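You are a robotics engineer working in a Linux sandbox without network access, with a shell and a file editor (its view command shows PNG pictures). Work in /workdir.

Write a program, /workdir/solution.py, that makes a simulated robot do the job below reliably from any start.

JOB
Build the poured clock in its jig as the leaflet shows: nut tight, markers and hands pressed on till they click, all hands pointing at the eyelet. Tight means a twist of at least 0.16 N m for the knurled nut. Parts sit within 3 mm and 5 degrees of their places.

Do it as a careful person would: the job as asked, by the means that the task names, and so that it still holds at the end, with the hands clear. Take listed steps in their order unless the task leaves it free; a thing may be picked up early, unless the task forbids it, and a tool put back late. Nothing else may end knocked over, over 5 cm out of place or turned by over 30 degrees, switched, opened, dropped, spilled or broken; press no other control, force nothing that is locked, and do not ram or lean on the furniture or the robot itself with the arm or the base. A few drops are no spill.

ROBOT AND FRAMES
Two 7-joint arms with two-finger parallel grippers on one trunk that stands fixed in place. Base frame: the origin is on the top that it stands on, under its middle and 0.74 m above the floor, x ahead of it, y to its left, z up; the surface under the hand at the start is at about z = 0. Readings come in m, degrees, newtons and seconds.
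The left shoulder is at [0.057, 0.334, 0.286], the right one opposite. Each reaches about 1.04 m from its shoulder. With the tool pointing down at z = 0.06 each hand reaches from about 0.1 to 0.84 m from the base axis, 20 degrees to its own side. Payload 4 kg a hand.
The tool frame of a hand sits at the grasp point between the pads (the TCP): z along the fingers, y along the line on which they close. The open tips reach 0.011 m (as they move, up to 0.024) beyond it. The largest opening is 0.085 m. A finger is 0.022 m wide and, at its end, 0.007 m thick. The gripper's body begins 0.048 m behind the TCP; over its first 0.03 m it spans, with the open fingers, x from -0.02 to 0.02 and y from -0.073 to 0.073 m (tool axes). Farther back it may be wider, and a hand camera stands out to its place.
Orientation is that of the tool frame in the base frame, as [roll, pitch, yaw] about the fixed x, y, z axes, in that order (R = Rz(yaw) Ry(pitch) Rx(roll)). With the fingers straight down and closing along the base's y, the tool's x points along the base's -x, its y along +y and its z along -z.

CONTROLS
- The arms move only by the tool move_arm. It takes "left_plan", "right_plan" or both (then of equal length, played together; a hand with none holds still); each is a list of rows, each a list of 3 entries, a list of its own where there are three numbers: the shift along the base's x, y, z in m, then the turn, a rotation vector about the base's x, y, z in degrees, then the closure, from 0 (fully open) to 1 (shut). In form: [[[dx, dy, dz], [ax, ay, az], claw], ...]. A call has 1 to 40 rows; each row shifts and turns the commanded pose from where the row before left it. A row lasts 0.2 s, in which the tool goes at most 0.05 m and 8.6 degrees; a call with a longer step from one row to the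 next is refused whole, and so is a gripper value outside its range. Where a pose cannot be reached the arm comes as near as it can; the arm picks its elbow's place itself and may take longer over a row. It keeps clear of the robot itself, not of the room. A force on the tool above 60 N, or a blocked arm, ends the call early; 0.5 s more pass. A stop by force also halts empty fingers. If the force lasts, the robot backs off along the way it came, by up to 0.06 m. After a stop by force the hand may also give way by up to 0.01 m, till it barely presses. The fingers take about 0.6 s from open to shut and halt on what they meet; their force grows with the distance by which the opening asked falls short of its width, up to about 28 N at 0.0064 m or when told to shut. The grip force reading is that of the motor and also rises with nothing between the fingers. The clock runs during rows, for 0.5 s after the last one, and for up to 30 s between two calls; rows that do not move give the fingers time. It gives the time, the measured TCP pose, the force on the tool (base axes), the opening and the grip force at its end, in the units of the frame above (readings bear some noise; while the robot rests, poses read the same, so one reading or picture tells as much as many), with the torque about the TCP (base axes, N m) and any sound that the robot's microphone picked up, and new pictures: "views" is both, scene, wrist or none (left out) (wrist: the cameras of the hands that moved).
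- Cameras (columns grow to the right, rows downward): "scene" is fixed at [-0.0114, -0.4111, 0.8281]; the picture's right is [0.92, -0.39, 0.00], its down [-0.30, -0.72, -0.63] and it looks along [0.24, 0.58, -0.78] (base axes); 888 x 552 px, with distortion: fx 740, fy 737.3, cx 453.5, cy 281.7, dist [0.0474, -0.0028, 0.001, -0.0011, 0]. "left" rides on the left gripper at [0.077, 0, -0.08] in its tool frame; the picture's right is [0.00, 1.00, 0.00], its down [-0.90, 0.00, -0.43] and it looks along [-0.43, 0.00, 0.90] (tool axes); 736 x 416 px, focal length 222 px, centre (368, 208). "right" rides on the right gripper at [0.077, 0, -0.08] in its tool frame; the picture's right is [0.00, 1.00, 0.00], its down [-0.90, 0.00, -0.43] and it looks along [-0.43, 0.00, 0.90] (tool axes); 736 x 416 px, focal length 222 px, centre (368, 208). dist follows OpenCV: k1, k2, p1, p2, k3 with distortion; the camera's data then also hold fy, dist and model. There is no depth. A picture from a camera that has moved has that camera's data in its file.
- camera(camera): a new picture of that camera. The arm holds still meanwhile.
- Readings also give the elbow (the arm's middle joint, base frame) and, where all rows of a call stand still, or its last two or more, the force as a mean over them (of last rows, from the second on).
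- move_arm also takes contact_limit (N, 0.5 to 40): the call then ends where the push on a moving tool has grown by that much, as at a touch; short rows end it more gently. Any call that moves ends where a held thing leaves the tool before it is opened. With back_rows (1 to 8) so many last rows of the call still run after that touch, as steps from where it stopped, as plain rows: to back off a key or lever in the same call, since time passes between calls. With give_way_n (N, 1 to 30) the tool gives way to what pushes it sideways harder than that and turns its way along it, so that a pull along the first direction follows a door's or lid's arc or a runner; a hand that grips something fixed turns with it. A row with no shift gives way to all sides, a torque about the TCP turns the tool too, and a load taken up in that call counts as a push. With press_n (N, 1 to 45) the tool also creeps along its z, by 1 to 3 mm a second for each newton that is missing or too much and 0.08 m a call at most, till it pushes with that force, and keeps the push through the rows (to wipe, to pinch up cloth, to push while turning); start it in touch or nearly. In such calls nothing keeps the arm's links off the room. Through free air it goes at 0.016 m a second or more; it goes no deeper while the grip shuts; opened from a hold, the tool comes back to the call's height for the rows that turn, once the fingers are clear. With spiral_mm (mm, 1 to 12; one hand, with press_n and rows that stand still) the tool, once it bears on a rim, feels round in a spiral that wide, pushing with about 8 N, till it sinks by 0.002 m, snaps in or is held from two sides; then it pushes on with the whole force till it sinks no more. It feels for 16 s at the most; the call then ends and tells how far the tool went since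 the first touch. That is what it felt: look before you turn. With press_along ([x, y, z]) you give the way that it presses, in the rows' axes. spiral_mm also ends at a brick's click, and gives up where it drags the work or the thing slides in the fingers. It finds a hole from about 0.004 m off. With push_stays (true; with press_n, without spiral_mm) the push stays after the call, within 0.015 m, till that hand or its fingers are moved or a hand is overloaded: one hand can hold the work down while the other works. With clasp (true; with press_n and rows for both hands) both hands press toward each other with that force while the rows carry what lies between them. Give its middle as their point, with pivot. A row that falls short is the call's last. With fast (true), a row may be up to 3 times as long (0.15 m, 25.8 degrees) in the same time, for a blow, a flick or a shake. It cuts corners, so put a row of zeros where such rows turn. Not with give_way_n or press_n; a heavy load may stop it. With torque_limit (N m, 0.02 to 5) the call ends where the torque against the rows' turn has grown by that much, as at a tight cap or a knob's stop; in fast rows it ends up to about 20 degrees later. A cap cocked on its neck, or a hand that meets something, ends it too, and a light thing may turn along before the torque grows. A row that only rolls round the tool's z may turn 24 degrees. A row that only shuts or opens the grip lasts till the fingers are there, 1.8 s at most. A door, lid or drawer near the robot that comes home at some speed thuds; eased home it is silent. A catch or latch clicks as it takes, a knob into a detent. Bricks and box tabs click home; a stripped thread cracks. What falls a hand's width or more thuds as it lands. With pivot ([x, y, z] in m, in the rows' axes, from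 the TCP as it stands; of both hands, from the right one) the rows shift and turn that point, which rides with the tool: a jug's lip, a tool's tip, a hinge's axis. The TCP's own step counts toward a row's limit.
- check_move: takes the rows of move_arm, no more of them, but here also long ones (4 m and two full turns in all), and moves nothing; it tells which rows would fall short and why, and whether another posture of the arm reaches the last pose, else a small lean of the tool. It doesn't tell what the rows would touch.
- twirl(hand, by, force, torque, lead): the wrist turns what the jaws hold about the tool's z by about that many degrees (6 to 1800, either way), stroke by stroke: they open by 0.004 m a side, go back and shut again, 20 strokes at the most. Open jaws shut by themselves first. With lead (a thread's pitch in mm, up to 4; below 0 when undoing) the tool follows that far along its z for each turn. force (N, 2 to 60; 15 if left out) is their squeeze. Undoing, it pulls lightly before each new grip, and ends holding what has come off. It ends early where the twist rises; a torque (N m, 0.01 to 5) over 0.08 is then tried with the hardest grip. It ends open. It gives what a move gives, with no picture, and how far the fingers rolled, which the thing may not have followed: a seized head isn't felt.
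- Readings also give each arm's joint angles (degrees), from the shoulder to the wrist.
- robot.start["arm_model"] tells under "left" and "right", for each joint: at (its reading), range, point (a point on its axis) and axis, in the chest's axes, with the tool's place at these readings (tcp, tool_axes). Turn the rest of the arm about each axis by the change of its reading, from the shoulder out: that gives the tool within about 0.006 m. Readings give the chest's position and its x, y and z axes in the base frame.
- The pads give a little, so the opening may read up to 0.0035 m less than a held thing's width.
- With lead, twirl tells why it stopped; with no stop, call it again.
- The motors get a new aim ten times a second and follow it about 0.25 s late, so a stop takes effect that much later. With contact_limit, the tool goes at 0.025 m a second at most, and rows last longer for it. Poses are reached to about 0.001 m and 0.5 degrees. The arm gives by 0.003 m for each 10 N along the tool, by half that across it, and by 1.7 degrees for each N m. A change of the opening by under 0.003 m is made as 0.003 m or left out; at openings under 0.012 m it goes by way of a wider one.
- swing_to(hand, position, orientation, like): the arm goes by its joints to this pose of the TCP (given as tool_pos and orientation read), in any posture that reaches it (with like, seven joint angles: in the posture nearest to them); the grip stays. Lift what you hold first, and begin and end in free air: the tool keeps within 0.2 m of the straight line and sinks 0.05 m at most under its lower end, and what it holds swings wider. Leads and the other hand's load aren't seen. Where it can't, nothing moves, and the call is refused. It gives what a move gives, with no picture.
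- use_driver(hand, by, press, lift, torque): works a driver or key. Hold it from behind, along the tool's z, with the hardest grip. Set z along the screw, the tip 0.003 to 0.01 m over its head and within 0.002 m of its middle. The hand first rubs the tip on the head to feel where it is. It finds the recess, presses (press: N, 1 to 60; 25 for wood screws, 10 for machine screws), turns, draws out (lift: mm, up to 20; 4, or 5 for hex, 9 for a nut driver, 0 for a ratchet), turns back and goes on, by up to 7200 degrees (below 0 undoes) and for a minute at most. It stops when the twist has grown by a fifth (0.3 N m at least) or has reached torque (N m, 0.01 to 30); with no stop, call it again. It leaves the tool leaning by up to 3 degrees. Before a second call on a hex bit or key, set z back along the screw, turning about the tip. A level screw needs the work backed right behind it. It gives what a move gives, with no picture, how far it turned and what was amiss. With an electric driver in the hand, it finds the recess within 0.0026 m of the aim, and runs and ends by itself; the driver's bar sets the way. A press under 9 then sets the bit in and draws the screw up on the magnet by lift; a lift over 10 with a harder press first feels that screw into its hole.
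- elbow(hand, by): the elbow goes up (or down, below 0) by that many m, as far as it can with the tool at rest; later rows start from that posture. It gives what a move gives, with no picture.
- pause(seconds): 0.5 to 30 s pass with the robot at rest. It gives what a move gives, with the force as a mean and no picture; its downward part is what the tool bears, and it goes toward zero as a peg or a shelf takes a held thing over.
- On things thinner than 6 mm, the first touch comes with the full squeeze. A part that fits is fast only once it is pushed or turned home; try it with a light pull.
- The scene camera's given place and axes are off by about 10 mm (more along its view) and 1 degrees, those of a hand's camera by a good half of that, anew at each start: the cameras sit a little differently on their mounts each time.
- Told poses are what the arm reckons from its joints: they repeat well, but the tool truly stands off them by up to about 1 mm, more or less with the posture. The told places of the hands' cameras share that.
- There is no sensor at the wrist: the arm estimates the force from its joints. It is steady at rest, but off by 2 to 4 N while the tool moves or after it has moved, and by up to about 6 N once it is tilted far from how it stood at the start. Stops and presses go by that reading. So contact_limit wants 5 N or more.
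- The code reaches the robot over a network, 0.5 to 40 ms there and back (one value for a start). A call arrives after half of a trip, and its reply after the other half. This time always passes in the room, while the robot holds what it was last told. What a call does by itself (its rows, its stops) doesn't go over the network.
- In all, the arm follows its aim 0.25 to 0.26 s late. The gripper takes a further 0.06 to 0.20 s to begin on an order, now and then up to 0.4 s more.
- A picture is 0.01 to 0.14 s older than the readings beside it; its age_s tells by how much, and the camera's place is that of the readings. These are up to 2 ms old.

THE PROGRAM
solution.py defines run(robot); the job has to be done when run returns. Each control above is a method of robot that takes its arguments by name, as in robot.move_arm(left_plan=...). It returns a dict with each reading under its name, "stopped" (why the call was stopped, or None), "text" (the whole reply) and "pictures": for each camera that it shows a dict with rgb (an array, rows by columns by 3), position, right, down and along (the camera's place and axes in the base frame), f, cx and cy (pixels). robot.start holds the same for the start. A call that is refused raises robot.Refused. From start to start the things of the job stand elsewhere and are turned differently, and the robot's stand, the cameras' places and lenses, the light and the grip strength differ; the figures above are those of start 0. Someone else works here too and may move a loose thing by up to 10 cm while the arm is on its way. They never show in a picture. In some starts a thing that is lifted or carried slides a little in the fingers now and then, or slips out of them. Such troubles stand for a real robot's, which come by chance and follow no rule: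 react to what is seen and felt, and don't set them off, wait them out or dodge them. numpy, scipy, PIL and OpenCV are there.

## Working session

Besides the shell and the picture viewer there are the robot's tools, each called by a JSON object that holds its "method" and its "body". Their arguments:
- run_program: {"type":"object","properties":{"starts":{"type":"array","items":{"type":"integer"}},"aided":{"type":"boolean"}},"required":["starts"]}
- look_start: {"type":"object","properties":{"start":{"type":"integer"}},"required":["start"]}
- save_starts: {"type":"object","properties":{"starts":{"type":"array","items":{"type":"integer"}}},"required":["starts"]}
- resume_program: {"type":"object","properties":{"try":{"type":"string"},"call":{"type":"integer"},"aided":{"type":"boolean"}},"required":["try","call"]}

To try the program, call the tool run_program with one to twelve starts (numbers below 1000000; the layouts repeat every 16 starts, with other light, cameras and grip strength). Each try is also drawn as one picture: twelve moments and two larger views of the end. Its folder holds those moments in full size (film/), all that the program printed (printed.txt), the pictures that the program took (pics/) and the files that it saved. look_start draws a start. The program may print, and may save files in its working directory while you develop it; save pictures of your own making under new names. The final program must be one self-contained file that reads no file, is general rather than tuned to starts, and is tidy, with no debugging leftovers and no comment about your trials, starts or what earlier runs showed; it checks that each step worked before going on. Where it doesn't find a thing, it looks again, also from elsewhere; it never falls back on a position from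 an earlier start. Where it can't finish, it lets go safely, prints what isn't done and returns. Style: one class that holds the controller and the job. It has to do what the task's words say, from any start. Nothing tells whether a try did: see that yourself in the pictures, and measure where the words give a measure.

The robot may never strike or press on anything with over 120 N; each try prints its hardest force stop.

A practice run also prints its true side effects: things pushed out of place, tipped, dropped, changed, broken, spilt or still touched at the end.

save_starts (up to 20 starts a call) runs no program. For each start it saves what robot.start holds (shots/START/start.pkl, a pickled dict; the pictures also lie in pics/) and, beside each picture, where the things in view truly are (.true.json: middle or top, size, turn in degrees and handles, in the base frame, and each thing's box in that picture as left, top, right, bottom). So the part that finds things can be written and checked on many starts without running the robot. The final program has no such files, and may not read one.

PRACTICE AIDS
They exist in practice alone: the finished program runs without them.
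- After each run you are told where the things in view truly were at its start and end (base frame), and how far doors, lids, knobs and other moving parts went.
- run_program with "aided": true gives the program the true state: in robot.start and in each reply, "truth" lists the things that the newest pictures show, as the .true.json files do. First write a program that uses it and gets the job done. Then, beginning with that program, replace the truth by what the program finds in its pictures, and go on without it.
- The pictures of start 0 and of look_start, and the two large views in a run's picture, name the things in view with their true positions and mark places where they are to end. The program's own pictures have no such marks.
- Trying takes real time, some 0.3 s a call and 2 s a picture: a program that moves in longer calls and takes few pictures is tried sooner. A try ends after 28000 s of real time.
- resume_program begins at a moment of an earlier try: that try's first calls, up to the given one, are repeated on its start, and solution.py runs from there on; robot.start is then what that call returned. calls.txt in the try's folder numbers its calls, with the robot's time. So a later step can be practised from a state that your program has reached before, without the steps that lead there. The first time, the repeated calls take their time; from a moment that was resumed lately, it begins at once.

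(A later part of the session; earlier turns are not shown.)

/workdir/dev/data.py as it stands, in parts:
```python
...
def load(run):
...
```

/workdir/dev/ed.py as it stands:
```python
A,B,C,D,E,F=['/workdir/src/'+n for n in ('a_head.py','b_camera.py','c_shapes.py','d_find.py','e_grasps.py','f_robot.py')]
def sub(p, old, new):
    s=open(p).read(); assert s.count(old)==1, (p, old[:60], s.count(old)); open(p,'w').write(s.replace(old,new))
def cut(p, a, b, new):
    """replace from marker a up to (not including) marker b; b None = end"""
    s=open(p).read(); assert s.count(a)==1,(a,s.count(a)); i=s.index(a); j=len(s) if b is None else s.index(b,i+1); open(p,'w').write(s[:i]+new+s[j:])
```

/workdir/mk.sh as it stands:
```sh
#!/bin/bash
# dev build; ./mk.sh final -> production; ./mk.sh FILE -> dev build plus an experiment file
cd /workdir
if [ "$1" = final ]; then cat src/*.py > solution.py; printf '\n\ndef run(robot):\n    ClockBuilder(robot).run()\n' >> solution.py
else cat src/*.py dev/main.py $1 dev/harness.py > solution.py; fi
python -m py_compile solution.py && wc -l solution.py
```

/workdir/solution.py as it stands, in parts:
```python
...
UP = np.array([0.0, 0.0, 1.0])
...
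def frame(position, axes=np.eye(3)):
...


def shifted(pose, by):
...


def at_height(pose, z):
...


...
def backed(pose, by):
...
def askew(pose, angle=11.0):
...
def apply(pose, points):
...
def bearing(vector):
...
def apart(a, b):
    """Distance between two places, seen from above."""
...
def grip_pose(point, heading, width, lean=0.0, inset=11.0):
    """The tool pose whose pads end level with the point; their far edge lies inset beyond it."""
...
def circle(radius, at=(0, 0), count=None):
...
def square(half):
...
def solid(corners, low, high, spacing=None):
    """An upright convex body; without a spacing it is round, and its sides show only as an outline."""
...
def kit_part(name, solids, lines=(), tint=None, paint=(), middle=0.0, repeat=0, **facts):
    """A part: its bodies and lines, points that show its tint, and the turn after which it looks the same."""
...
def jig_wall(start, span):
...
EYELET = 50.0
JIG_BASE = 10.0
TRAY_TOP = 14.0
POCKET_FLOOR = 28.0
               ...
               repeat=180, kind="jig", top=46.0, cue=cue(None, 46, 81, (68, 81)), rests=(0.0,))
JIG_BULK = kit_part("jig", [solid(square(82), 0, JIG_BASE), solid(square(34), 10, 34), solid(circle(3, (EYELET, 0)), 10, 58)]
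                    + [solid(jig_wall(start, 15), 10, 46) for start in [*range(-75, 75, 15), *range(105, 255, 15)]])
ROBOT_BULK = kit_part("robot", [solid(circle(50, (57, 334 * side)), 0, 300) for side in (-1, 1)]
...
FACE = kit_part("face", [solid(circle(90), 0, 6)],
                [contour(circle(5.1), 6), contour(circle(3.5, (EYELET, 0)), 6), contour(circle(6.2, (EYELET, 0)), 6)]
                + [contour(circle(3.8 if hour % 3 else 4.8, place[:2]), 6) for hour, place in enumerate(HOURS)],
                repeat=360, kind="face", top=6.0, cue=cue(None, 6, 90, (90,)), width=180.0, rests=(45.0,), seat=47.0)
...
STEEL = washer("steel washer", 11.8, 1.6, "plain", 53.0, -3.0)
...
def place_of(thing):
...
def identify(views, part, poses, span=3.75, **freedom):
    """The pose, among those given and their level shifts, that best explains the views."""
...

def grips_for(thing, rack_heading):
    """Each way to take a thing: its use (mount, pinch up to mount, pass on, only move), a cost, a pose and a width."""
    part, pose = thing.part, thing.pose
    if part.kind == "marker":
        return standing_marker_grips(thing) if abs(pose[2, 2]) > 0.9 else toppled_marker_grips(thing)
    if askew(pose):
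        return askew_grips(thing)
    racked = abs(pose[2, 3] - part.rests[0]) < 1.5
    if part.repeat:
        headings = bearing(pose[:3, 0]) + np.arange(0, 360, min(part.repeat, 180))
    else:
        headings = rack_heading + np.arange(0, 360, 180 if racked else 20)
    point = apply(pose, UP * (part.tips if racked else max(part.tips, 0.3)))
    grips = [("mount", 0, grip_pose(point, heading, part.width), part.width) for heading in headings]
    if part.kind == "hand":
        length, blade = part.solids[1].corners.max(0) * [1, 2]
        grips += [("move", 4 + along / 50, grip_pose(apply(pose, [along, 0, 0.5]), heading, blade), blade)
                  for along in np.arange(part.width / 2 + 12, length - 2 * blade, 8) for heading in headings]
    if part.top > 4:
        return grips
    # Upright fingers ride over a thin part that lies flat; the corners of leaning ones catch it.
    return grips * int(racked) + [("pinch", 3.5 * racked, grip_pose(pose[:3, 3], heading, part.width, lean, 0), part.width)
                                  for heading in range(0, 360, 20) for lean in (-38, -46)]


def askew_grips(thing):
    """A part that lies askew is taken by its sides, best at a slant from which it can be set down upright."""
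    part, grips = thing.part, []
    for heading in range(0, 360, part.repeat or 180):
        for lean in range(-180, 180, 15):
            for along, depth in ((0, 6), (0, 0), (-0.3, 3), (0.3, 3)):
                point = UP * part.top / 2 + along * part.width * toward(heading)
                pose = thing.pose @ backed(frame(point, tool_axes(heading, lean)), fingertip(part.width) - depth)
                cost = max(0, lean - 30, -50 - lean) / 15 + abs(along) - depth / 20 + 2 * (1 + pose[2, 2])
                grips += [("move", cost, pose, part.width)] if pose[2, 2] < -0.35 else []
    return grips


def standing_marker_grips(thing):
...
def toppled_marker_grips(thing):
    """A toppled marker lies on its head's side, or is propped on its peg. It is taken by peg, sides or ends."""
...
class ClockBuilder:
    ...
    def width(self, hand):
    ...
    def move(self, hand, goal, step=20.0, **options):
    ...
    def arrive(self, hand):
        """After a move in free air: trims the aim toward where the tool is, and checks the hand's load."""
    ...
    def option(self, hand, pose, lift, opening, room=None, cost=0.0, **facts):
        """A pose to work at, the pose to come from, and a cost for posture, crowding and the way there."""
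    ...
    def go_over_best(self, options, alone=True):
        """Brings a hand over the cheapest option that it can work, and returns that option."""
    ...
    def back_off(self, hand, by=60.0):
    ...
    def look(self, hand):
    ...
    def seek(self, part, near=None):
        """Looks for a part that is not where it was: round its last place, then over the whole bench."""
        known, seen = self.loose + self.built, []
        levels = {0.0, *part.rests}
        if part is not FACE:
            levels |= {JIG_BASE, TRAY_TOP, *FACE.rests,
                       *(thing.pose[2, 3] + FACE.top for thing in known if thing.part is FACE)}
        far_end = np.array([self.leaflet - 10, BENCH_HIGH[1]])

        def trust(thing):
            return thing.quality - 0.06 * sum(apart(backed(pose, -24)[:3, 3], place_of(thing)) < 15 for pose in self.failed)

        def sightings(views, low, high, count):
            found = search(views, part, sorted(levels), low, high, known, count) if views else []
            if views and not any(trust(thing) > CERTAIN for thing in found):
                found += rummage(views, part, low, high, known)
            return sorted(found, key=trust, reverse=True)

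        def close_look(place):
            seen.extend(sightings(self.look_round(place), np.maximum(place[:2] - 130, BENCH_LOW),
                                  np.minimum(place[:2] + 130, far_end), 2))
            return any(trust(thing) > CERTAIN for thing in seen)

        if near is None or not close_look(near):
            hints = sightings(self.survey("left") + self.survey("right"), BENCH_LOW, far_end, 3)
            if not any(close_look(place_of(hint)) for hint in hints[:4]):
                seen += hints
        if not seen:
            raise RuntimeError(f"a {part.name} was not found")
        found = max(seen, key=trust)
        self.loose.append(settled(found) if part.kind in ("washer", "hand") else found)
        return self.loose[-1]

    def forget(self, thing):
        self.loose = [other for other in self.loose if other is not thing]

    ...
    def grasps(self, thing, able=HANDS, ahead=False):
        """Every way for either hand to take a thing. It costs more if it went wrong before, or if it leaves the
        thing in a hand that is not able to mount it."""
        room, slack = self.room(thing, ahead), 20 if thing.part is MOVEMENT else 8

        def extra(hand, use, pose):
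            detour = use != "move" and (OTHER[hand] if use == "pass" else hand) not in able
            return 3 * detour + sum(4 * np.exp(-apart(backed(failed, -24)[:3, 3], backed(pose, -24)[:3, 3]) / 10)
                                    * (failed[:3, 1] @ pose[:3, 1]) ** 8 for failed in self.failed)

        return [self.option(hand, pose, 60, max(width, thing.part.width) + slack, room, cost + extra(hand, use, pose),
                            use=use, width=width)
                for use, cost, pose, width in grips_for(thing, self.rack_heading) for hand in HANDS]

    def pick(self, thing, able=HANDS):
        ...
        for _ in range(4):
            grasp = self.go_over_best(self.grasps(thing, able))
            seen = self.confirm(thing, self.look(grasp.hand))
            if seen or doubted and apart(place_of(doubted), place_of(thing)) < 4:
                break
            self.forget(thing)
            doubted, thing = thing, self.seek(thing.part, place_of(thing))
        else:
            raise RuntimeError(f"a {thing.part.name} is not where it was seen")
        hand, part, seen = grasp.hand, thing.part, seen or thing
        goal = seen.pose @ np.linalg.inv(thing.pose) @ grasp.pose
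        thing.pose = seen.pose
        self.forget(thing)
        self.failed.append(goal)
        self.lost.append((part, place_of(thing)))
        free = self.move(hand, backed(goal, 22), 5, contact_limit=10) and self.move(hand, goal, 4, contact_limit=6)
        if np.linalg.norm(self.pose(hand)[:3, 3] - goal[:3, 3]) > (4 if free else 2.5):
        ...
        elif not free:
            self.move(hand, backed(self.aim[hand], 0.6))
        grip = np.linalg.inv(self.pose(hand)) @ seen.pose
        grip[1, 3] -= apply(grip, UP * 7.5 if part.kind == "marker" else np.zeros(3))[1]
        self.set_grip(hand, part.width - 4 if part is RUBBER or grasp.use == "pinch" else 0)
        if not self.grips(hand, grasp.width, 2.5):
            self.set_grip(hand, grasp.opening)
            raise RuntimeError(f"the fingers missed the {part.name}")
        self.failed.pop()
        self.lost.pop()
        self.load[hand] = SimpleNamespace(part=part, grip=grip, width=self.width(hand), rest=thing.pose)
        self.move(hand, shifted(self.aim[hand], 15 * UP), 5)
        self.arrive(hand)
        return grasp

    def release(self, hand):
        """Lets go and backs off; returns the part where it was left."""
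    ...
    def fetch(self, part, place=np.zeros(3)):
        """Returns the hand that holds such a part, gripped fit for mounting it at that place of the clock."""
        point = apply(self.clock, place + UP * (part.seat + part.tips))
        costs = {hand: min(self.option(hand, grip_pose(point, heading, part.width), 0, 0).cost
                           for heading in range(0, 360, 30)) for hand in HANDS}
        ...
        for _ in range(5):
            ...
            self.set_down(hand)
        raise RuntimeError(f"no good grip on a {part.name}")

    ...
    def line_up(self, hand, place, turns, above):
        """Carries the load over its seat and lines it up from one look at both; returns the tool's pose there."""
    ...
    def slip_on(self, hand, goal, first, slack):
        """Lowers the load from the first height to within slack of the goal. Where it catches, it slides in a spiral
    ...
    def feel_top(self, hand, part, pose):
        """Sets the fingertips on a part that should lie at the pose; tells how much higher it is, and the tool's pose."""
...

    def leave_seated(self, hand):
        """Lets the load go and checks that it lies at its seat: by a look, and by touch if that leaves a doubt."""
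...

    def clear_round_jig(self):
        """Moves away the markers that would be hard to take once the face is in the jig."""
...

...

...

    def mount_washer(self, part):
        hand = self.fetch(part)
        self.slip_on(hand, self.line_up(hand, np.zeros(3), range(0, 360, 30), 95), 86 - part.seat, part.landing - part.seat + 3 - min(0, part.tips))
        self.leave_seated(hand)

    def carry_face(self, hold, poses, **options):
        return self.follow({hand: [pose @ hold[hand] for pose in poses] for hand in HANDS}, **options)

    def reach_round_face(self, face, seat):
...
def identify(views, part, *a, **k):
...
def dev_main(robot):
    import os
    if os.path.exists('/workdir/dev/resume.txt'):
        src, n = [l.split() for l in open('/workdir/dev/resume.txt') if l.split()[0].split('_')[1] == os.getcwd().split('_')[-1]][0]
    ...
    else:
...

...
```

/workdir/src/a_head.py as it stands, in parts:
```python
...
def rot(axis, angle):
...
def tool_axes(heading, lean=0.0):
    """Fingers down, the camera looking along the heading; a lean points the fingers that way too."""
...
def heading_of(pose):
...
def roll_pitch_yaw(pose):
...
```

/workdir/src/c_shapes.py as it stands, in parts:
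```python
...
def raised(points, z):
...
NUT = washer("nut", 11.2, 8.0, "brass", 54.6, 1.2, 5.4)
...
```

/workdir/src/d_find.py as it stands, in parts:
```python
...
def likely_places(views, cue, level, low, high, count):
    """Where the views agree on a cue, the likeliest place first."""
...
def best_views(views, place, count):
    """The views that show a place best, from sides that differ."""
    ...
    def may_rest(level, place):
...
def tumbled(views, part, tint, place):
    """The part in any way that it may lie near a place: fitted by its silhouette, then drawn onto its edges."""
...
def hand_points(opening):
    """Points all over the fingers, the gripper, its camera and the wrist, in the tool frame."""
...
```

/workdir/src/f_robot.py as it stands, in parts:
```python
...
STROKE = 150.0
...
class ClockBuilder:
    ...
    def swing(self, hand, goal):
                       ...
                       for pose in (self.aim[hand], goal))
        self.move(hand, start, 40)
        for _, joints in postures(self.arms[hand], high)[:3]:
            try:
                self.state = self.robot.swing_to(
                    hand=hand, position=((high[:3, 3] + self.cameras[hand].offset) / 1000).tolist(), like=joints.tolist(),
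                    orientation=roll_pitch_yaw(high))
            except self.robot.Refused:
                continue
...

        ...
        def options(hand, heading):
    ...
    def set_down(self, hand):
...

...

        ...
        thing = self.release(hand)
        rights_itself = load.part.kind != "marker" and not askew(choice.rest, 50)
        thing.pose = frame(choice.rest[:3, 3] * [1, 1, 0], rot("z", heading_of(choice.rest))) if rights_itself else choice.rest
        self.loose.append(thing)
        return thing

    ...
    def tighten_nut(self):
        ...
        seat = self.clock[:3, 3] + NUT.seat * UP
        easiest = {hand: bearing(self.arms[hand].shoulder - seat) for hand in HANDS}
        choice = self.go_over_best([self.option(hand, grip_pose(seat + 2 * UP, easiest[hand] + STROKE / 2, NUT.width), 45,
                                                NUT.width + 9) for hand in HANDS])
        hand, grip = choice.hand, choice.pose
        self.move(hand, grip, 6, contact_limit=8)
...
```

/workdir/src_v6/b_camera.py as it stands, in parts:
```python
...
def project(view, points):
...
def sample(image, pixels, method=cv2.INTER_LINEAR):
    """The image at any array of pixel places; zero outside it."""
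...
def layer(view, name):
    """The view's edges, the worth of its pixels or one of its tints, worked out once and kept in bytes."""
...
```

```bash
cd /workdir && rm -rf src_v7 && cp -r src src_v7 && cat > /tmp/e1.py <<'EOF'
import sys; sys.path.insert(0,'/workdir/dev')
from ed import *
# 1, 2: flat washers
cut(E, 'def grips_for(thing, rack_heading):', 'def askew_grips', '''def grips_for(thing, rack_heading, failures):
    """Each way to take a thing: its use (mount, pinch up to mount, pass on, only move), a cost, a pose and a width."""
    part, pose = thing.part, thing.pose
    if part.kind == "marker":
        return standing_marker_grips(thing) if abs(pose[2, 2]) > 0.9 else toppled_marker_grips(thing)
    if askew(pose):
        return askew_grips(thing)
    racked = abs(pose[2, 3] - part.rests[0]) < 1.5
    if part.repeat:
        headings, insets = bearing(pose[:3, 0]) + np.arange(0, 360, min(part.repeat, 180)), [11]
    else:
        headings, insets = rack_heading + np.arange(0, 360, 180 if racked else 15), [11] if racked else [11, 6, 16]
    point = apply(pose, UP * (part.tips if racked else max(part.tips, 0.3)))
    grips = [("mount", abs(inset - 11) / 10, grip_pose(point, heading, part.width, 0, inset), part.width)
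             for heading in headings for inset in insets if racked or part is not STEEL]
    if part.kind == "hand":
        length, blade = part.solids[1].corners.max(0) * [1, 2]
        grips += [("move", 4 + along / 50, grip_pose(apply(pose, [along, 0, 0.5]), heading, blade), blade)
                  for along in np.arange(part.width / 2 + 12, length - 2 * blade, 8) for heading in headings]
    if part.top < 4:
        # Upright fingers ride over a thin part that lies flat. The corners of leaning ones catch it, though not from
        # every side, so each failure turns them on a little.
        grips += [("pinch", 3.5 * racked, grip_pose(pose[:3, 3], heading, part.width, lean, 0), part.width)
                  for heading in 16 * failures + np.arange(0, 360, 45) for lean in (-38, -46)]
    return grips


''')
sub(F, 'grips_for(thing, self.rack_heading) for hand in HANDS]', 'grips_for(thing, self.rack_heading, len(self.failed)) for hand in HANDS]')
sub(F, '''        self.failed.pop()
        self.lost.pop()
        self.load[hand] = SimpleNamespace(part=part, grip=grip, width=self.width(hand), rest=thing.pose)
        self.move(hand, shifted(self.aim[hand], 15 * UP), 5)
        self.arrive(hand)
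''', '''        self.lost.pop()
        self.load[hand] = SimpleNamespace(part=part, grip=grip, width=max(self.width(hand), grasp.width), rest=thing.pose)
        self.move(hand, shifted(self.aim[hand], 15 * UP), 5)
        self.arrive(hand)
        self.failed.pop()
''')
# 3: levels
sub(C, 'JIG_BASE = 10.0\n', 'RACK_BASE = 6.0\nJIG_BASE = 12.0\n')
sub(C, '''JIG_BULK = kit_part("jig", [solid(square(82), 0, JIG_BASE), solid(square(34), 10, 34), solid(circle(3, (EYELET, 0)), 10, 58)]
                    + [solid(jig_wall(start, 15), 10, 46) for start in [*range(-75, 75, 15), *range(105, 255, 15)]])''',
'''JIG_BULK = kit_part("jig", [solid(square(82), 0, JIG_BASE), solid(square(34), 0, 34), solid(circle(3, (EYELET, 0)), 0, 58)]
                    + [solid(jig_wall(start, 15), 0, 46) for start in [*range(-75, 75, 15), *range(105, 255, 15)]])''')
cut(F, '''            levels |= {JIG_BASE, TRAY_TOP, *FACE.rests,''', '        far_end =', '''            levels |= {RACK_BASE, JIG_BASE, TRAY_TOP, *FACE.rests,
                       *(thing.pose[2, 3] + thing.part.top for thing in known if thing.part.kind in ("face", "movement"))}
''')
# 5, 6: seat check, far phantoms
cut(F, '        def trust(thing):', '        def sightings(', '''        def trust(thing):
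            failures = sum(apart(backed(pose, -24)[:3, 3], place_of(thing)) < 15 for pose in self.failed)
            return thing.quality - 0.06 * failures - (0 if near is None else apart(near, place_of(thing)) / 2500)

''')
sub(F, '''        if near is None or not close_look(near):
            hints''', '''        if near is None or not close_look(near):
            if near is not None and part.kind == "washer" and apart(near, self.clock[:3, 3]) < 70:
                self.check_shaft(part)
            hints''')
sub(F, '''    def forget(self, thing):''', '''    def check_shaft(self, part):
        """A washer that was lost near the shaft may have fallen onto its seat; then there is no more to seek."""
        seat = at_height(self.clock, part.landing)
        over = self.go_over_best([self.option(hand, grip_pose(seat[:3, 3], heading, part.width), 60, part.width + 9)
                                  for hand in HANDS for heading in range(0, 360, 30)])
        if self.is_seated(over.hand, part, seat):
            self.built.append(SimpleNamespace(part=part, pose=seat))
            self.lost.clear()
            raise RuntimeError(f"the {part.name} fell onto its seat")

    def forget(self, thing):''')
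cut(F, '    def leave_seated(self, hand):', '    def clear_round_jig', '''    def is_seated(self, hand, part, seat):
        """Whether a part lies at its seat under the hand: by a look, and by touch if that leaves a doubt."""
        seen = identify([self.look(hand)], part, [seat], 2.5)
        if seen.fit > 0.6 and apart(place_of(seen), seat[:3, 3]) < 3:
            return True
        high, _ = self.feel_top(hand, part, seat)
        self.back_off(hand)
        return -min(1.3, part.top / 2) < high < 2.5

    def leave_seated(self, hand):
        left = self.release(hand)
        seat = frame(self.clock[:3, 3] + UP * left.part.landing, left.pose[:3, :3])
        if not self.is_seated(hand, left.part, seat):
            self.loose.append(left)
            raise RuntimeError(f"the {left.part.name} does not sit right")
        self.built.append(SimpleNamespace(part=left.part, pose=seat))

''')
cut(F, '    def mount_washer(self, part):', '    def carry_face', '''    def mount_washer(self, part):
        if self.built[-1].part is not part:
            hand = self.fetch(part)
            goal = self.line_up(hand, np.zeros(3), range(0, 360, 30), 95)
            self.slip_on(hand, goal, 86 - part.seat, part.landing - part.seat + 3 - min(0, part.tips))
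            self.leave_seated(hand)

''')
sub(F, 'f"a {part.name} was not found"', 'f"no {part.name} was found"')
sub(F, 'f"a {thing.part.name} is not where it was seen"', 'f"the {thing.part.name} is not where it was seen"')
sub(F, 'f"no good grip on a {part.name}"', 'f"no good grip on the {part.name}"')
EOF
python /tmp/e1.py && ./mk.sh final && awk 'length>125{print FILENAME": "FNR": "length}' src/*.py; python -m pyflakes solution.py 2>/dev/null | head
```

```text
1643 solution.py
src/e_grasps.py: 67: 128
src/f_robot.py: 104: 128
src/f_robot.py: 468: 127
```

```bash
cd /workdir && awk 'length>120{print FILENAME":"FNR":"length": "$0}' src/*.py
```

```text
src/c_shapes.py:115:123: JIG_BULK = kit_part("jig", [solid(square(82), 0, JIG_BASE), solid(square(34), 0, 34), solid(circle(3, (EYELET, 0)), 0, 58)]
src/d_find.py:55:121:     worth = np.array([sample(layer(view, "worth"), project(view, place + raised(square(8), 0))).min() for view in views])
src/d_find.py:167:121:               for score, place in likely_places(views, part.cue, level, low, high, count + 30) if may_rest(level, place)]
src/d_find.py:195:122:                 (layer(view, tint) - 0.45, 3 * cv2.GaussianBlur(np.linalg.norm(layer(view, "edges"), axis=2), (0, 0), 1))]
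src/d_find.py:231:124:     sightings = [tumbled(near, part, tint, place) for place in places[:3] for near in [best_views(views, place, 4)] if near]
src/e_grasps.py:51:122:         grips += [(use, abs(inset - 11) / 10, grip_pose(point, heading, width, 0, inset), width) for inset in (11, 5, 17)]
src/e_grasps.py:67:128:             grips.append(("pass", cost, rolled @ grip_pose(apply(thing.pose, UP * 4.2) - low, along, part.peg, 0, 0), part.peg))
src/f_robot.py:104:128:         points = np.vstack([hand_points(round(load.width))] + [apply(load.grip, body.rims[:, :3]) for body in load.part.solids])
src/f_robot.py:140:122:                     hand=hand, position=((high[:3, 3] + self.cameras[hand].offset) / 1000).tolist(), like=joints.tolist(),
src/f_robot.py:235:124:             poses = [(backed(frame(place * [1, 1, 0], tool_axes(heading + turn, lean)), height), abs(turn) / 50 - lean / 15)
src/f_robot.py:240:121:         sides = {hand: [options(hand, bearing(self.arms[hand].shoulder - place) + turn) for turn in (-120, -40, 40, 120)]
src/f_robot.py:319:122:                        *(thing.pose[2, 3] + thing.part.top for thing in known if thing.part.kind in ("face", "movement"))}
src/f_robot.py:432:122:         self.load[hand] = SimpleNamespace(part=part, grip=grip, width=max(self.width(hand), grasp.width), rest=thing.pose)
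src/f_robot.py:468:127:         thing.pose = frame(choice.rest[:3, 3] * [1, 1, 0], rot("z", heading_of(choice.rest))) if rights_itself else choice.rest
src/f_robot.py:575:122:         """Sets the fingertips on a part that should lie at the pose; tells how much higher it is, and the tool's pose."""
src/f_robot.py:689:122:         choice = self.go_over_best([self.option(hand, grip_pose(seat + 2 * UP, easiest[hand] + STROKE / 2, NUT.width), 45,
```

```bash
cd /workdir && cat > /tmp/e2.py <<'EOF'
import sys; sys.path.insert(0,'/workdir/dev')
from ed import *
sub(C, '''JIG_BULK = kit_part("jig", [solid(square(82), 0, JIG_BASE), solid(square(34), 0, 34), solid(circle(3, (EYELET, 0)), 0, 58)]
''', '''JIG_BULK = kit_part("jig", [solid(square(82), 0, JIG_BASE), solid(square(34), 0, 34)]
                    + [solid(circle(3, (EYELET, 0)), 0, 58)]
''')
sub(D, '''    worth = np.array([sample(layer(view, "worth"), project(view, place + raised(square(8), 0))).min() for view in views])
''', '''    patch = place + raised(square(8), 0)
    worth = np.array([sample(layer(view, "worth"), project(view, patch)).min() for view in views])
''')
sub(D, '''              for score, place in likely_places(views, part.cue, level, low, high, count + 30) if may_rest(level, place)]
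''', '''              for score, place in likely_places(views, part.cue, level, low, high, count + 30)
              if may_rest(level, place)]
''')
sub(D, '''                (layer(view, tint) - 0.45, 3 * cv2.GaussianBlur(np.linalg.norm(layer(view, "edges"), axis=2), (0, 0), 1))]
               for view in views]
''', '''                (layer(view, tint) - 0.45, 3 * cv2.GaussianBlur(np.linalg.norm(edges, axis=2), (0, 0), 1))]
               for view in views for edges in [layer(view, "edges")]]
''')
sub(D, '''    sightings = [tumbled(near, part, tint, place) for place in places[:3] for near in [best_views(views, place, 4)] if near]
''', '''    sightings = [tumbled(near, part, tint, place)
                 for place in places[:3] for near in [best_views(views, place, 4)] if near]
''')
sub(E, '''        grips += [(use, abs(inset - 11) / 10, grip_pose(point, heading, width, 0, inset), width) for inset in (11, 5, 17)]
''', '''        grips += [(use, abs(inset - 11) / 10, grip_pose(point, heading, width, 0, inset), width)
                  for inset in (11, 5, 17)]
''')
sub(E, '''            grips.append(("pass", cost, rolled @ grip_pose(apply(thing.pose, UP * 4.2) - low, along, part.peg, 0, 0), part.peg))
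''', '''            by_peg = grip_pose(apply(thing.pose, UP * 4.2) - low, along, part.peg, 0, 0)
            grips.append(("pass", cost, rolled @ by_peg, part.peg))
''')
sub(F, '''        points = np.vstack([hand_points(round(load.width))] + [apply(load.grip, body.rims[:, :3]) for body in load.part.solids])
''', '''        points = np.vstack([hand_points(round(load.width))]
                           + [apply(load.grip, body.rims[:, :3]) for body in load.part.solids])
''')
sub(F, '''                self.state = self.robot.swing_to(
                    hand=hand, position=((high[:3, 3] + self.cameras[hand].offset) / 1000).tolist(), like=joints.tolist(),
                    orientation=roll_pitch_yaw(high))
''', '''                self.state = self.robot.swing_to(hand=hand, position=told.tolist(), orientation=roll_pitch_yaw(high),
                                                 like=joints.tolist())
''')
sub(F, '''        self.move(hand, start, 40)
        for _, joints''', '''        self.move(hand, start, 40)
        told = (high[:3, 3] + self.cameras[hand].offset) / 1000
        for _, joints''')
sub(F, '''            poses = [(backed(frame(place * [1, 1, 0], tool_axes(heading + turn, lean)), height), abs(turn) / 50 - lean / 15)
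                     for turn in (0, -20, 20) for lean in (0, -18, -35)]
''', '''            poses = [(backed(frame(place * [1, 1, 0], tool_axes(heading + turn, lean)), height),
                      abs(turn) / 50 - lean / 15) for turn in (0, -20, 20) for lean in (0, -18, -35)]
''')
sub(F, '''        sides = {hand: [options(hand, bearing(self.arms[hand].shoulder - place) + turn) for turn in (-120, -40, 40, 120)]
                 for hand in hands}
''', '''        sides = {hand: [options(hand, bearing(self.arms[hand].shoulder - place) + turn)
                        for turn in (-120, -40, 40, 120)] for hand in hands}
''')
sub(F, '''            levels |= {RACK_BASE, JIG_BASE, TRAY_TOP, *FACE.rests,
                       *(thing.pose[2, 3] + thing.part.top for thing in known if thing.part.kind in ("face", "movement"))}
''', '''            levels |= {RACK_BASE, JIG_BASE, TRAY_TOP, *FACE.rests}
            levels |= {thing.pose[2, 3] + thing.part.top for thing in known if thing.part.kind in ("face", "movement")}
''')
sub(F, '''        self.load[hand] = SimpleNamespace(part=part, grip=grip, width=max(self.width(hand), grasp.width), rest=thing.pose)
''', '''        self.load[hand] = SimpleNamespace(part=part, grip=grip, width=max(self.width(hand), grasp.width),
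                                          rest=thing.pose)
''')
sub(F, '''        rights_itself = load.part.kind != "marker" and not askew(choice.rest, 50)
        thing.pose = frame(choice.rest[:3, 3] * [1, 1, 0], rot("z", heading_of(choice.rest))) if rights_itself else choice.rest
''', '''        upright = frame(choice.rest[:3, 3] * [1, 1, 0], rot("z", heading_of(choice.rest)))
        thing.pose = choice.rest if load.part.kind == "marker" or askew(choice.rest, 50) else upright
''')
sub(F, '''"""Sets the fingertips on a part that should lie at the pose; tells how much higher it is, and the tool's pose."""''',
 '''"""Sets the fingertips on a part that should lie at the pose; tells how much higher it is, and their goal."""''')
sub(F, '''        easiest = {hand: bearing(self.arms[hand].shoulder - seat) for hand in HANDS}
        choice = self.go_over_best([self.option(hand, grip_pose(seat + 2 * UP, easiest[hand] + STROKE / 2, NUT.width), 45,
                                                NUT.width + 9) for hand in HANDS])
''', '''        headings = {hand: bearing(self.arms[hand].shoulder - seat) + STROKE / 2 for hand in HANDS}
        choice = self.go_over_best([self.option(hand, grip_pose(seat + 2 * UP, heading, NUT.width), 45, NUT.width + 9)
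                                    for hand, heading in headings.items()])
''')
EOF
python /tmp/e2.py && ./mk.sh final && awk 'length>120{print FILENAME":"FNR":"length": "$0}' src/*.py; ls dev/resume.txt dev/last.txt 2>&1; df -h /workdir | tail -1; du -sh runs
```

```text
1651 solution.py
ls: cannot access 'dev/resume.txt': No such file or directory
ls: cannot access 'dev/last.txt': No such file or directory
/dev/vda        252G   25G   58G  30% /
23G	runs
```

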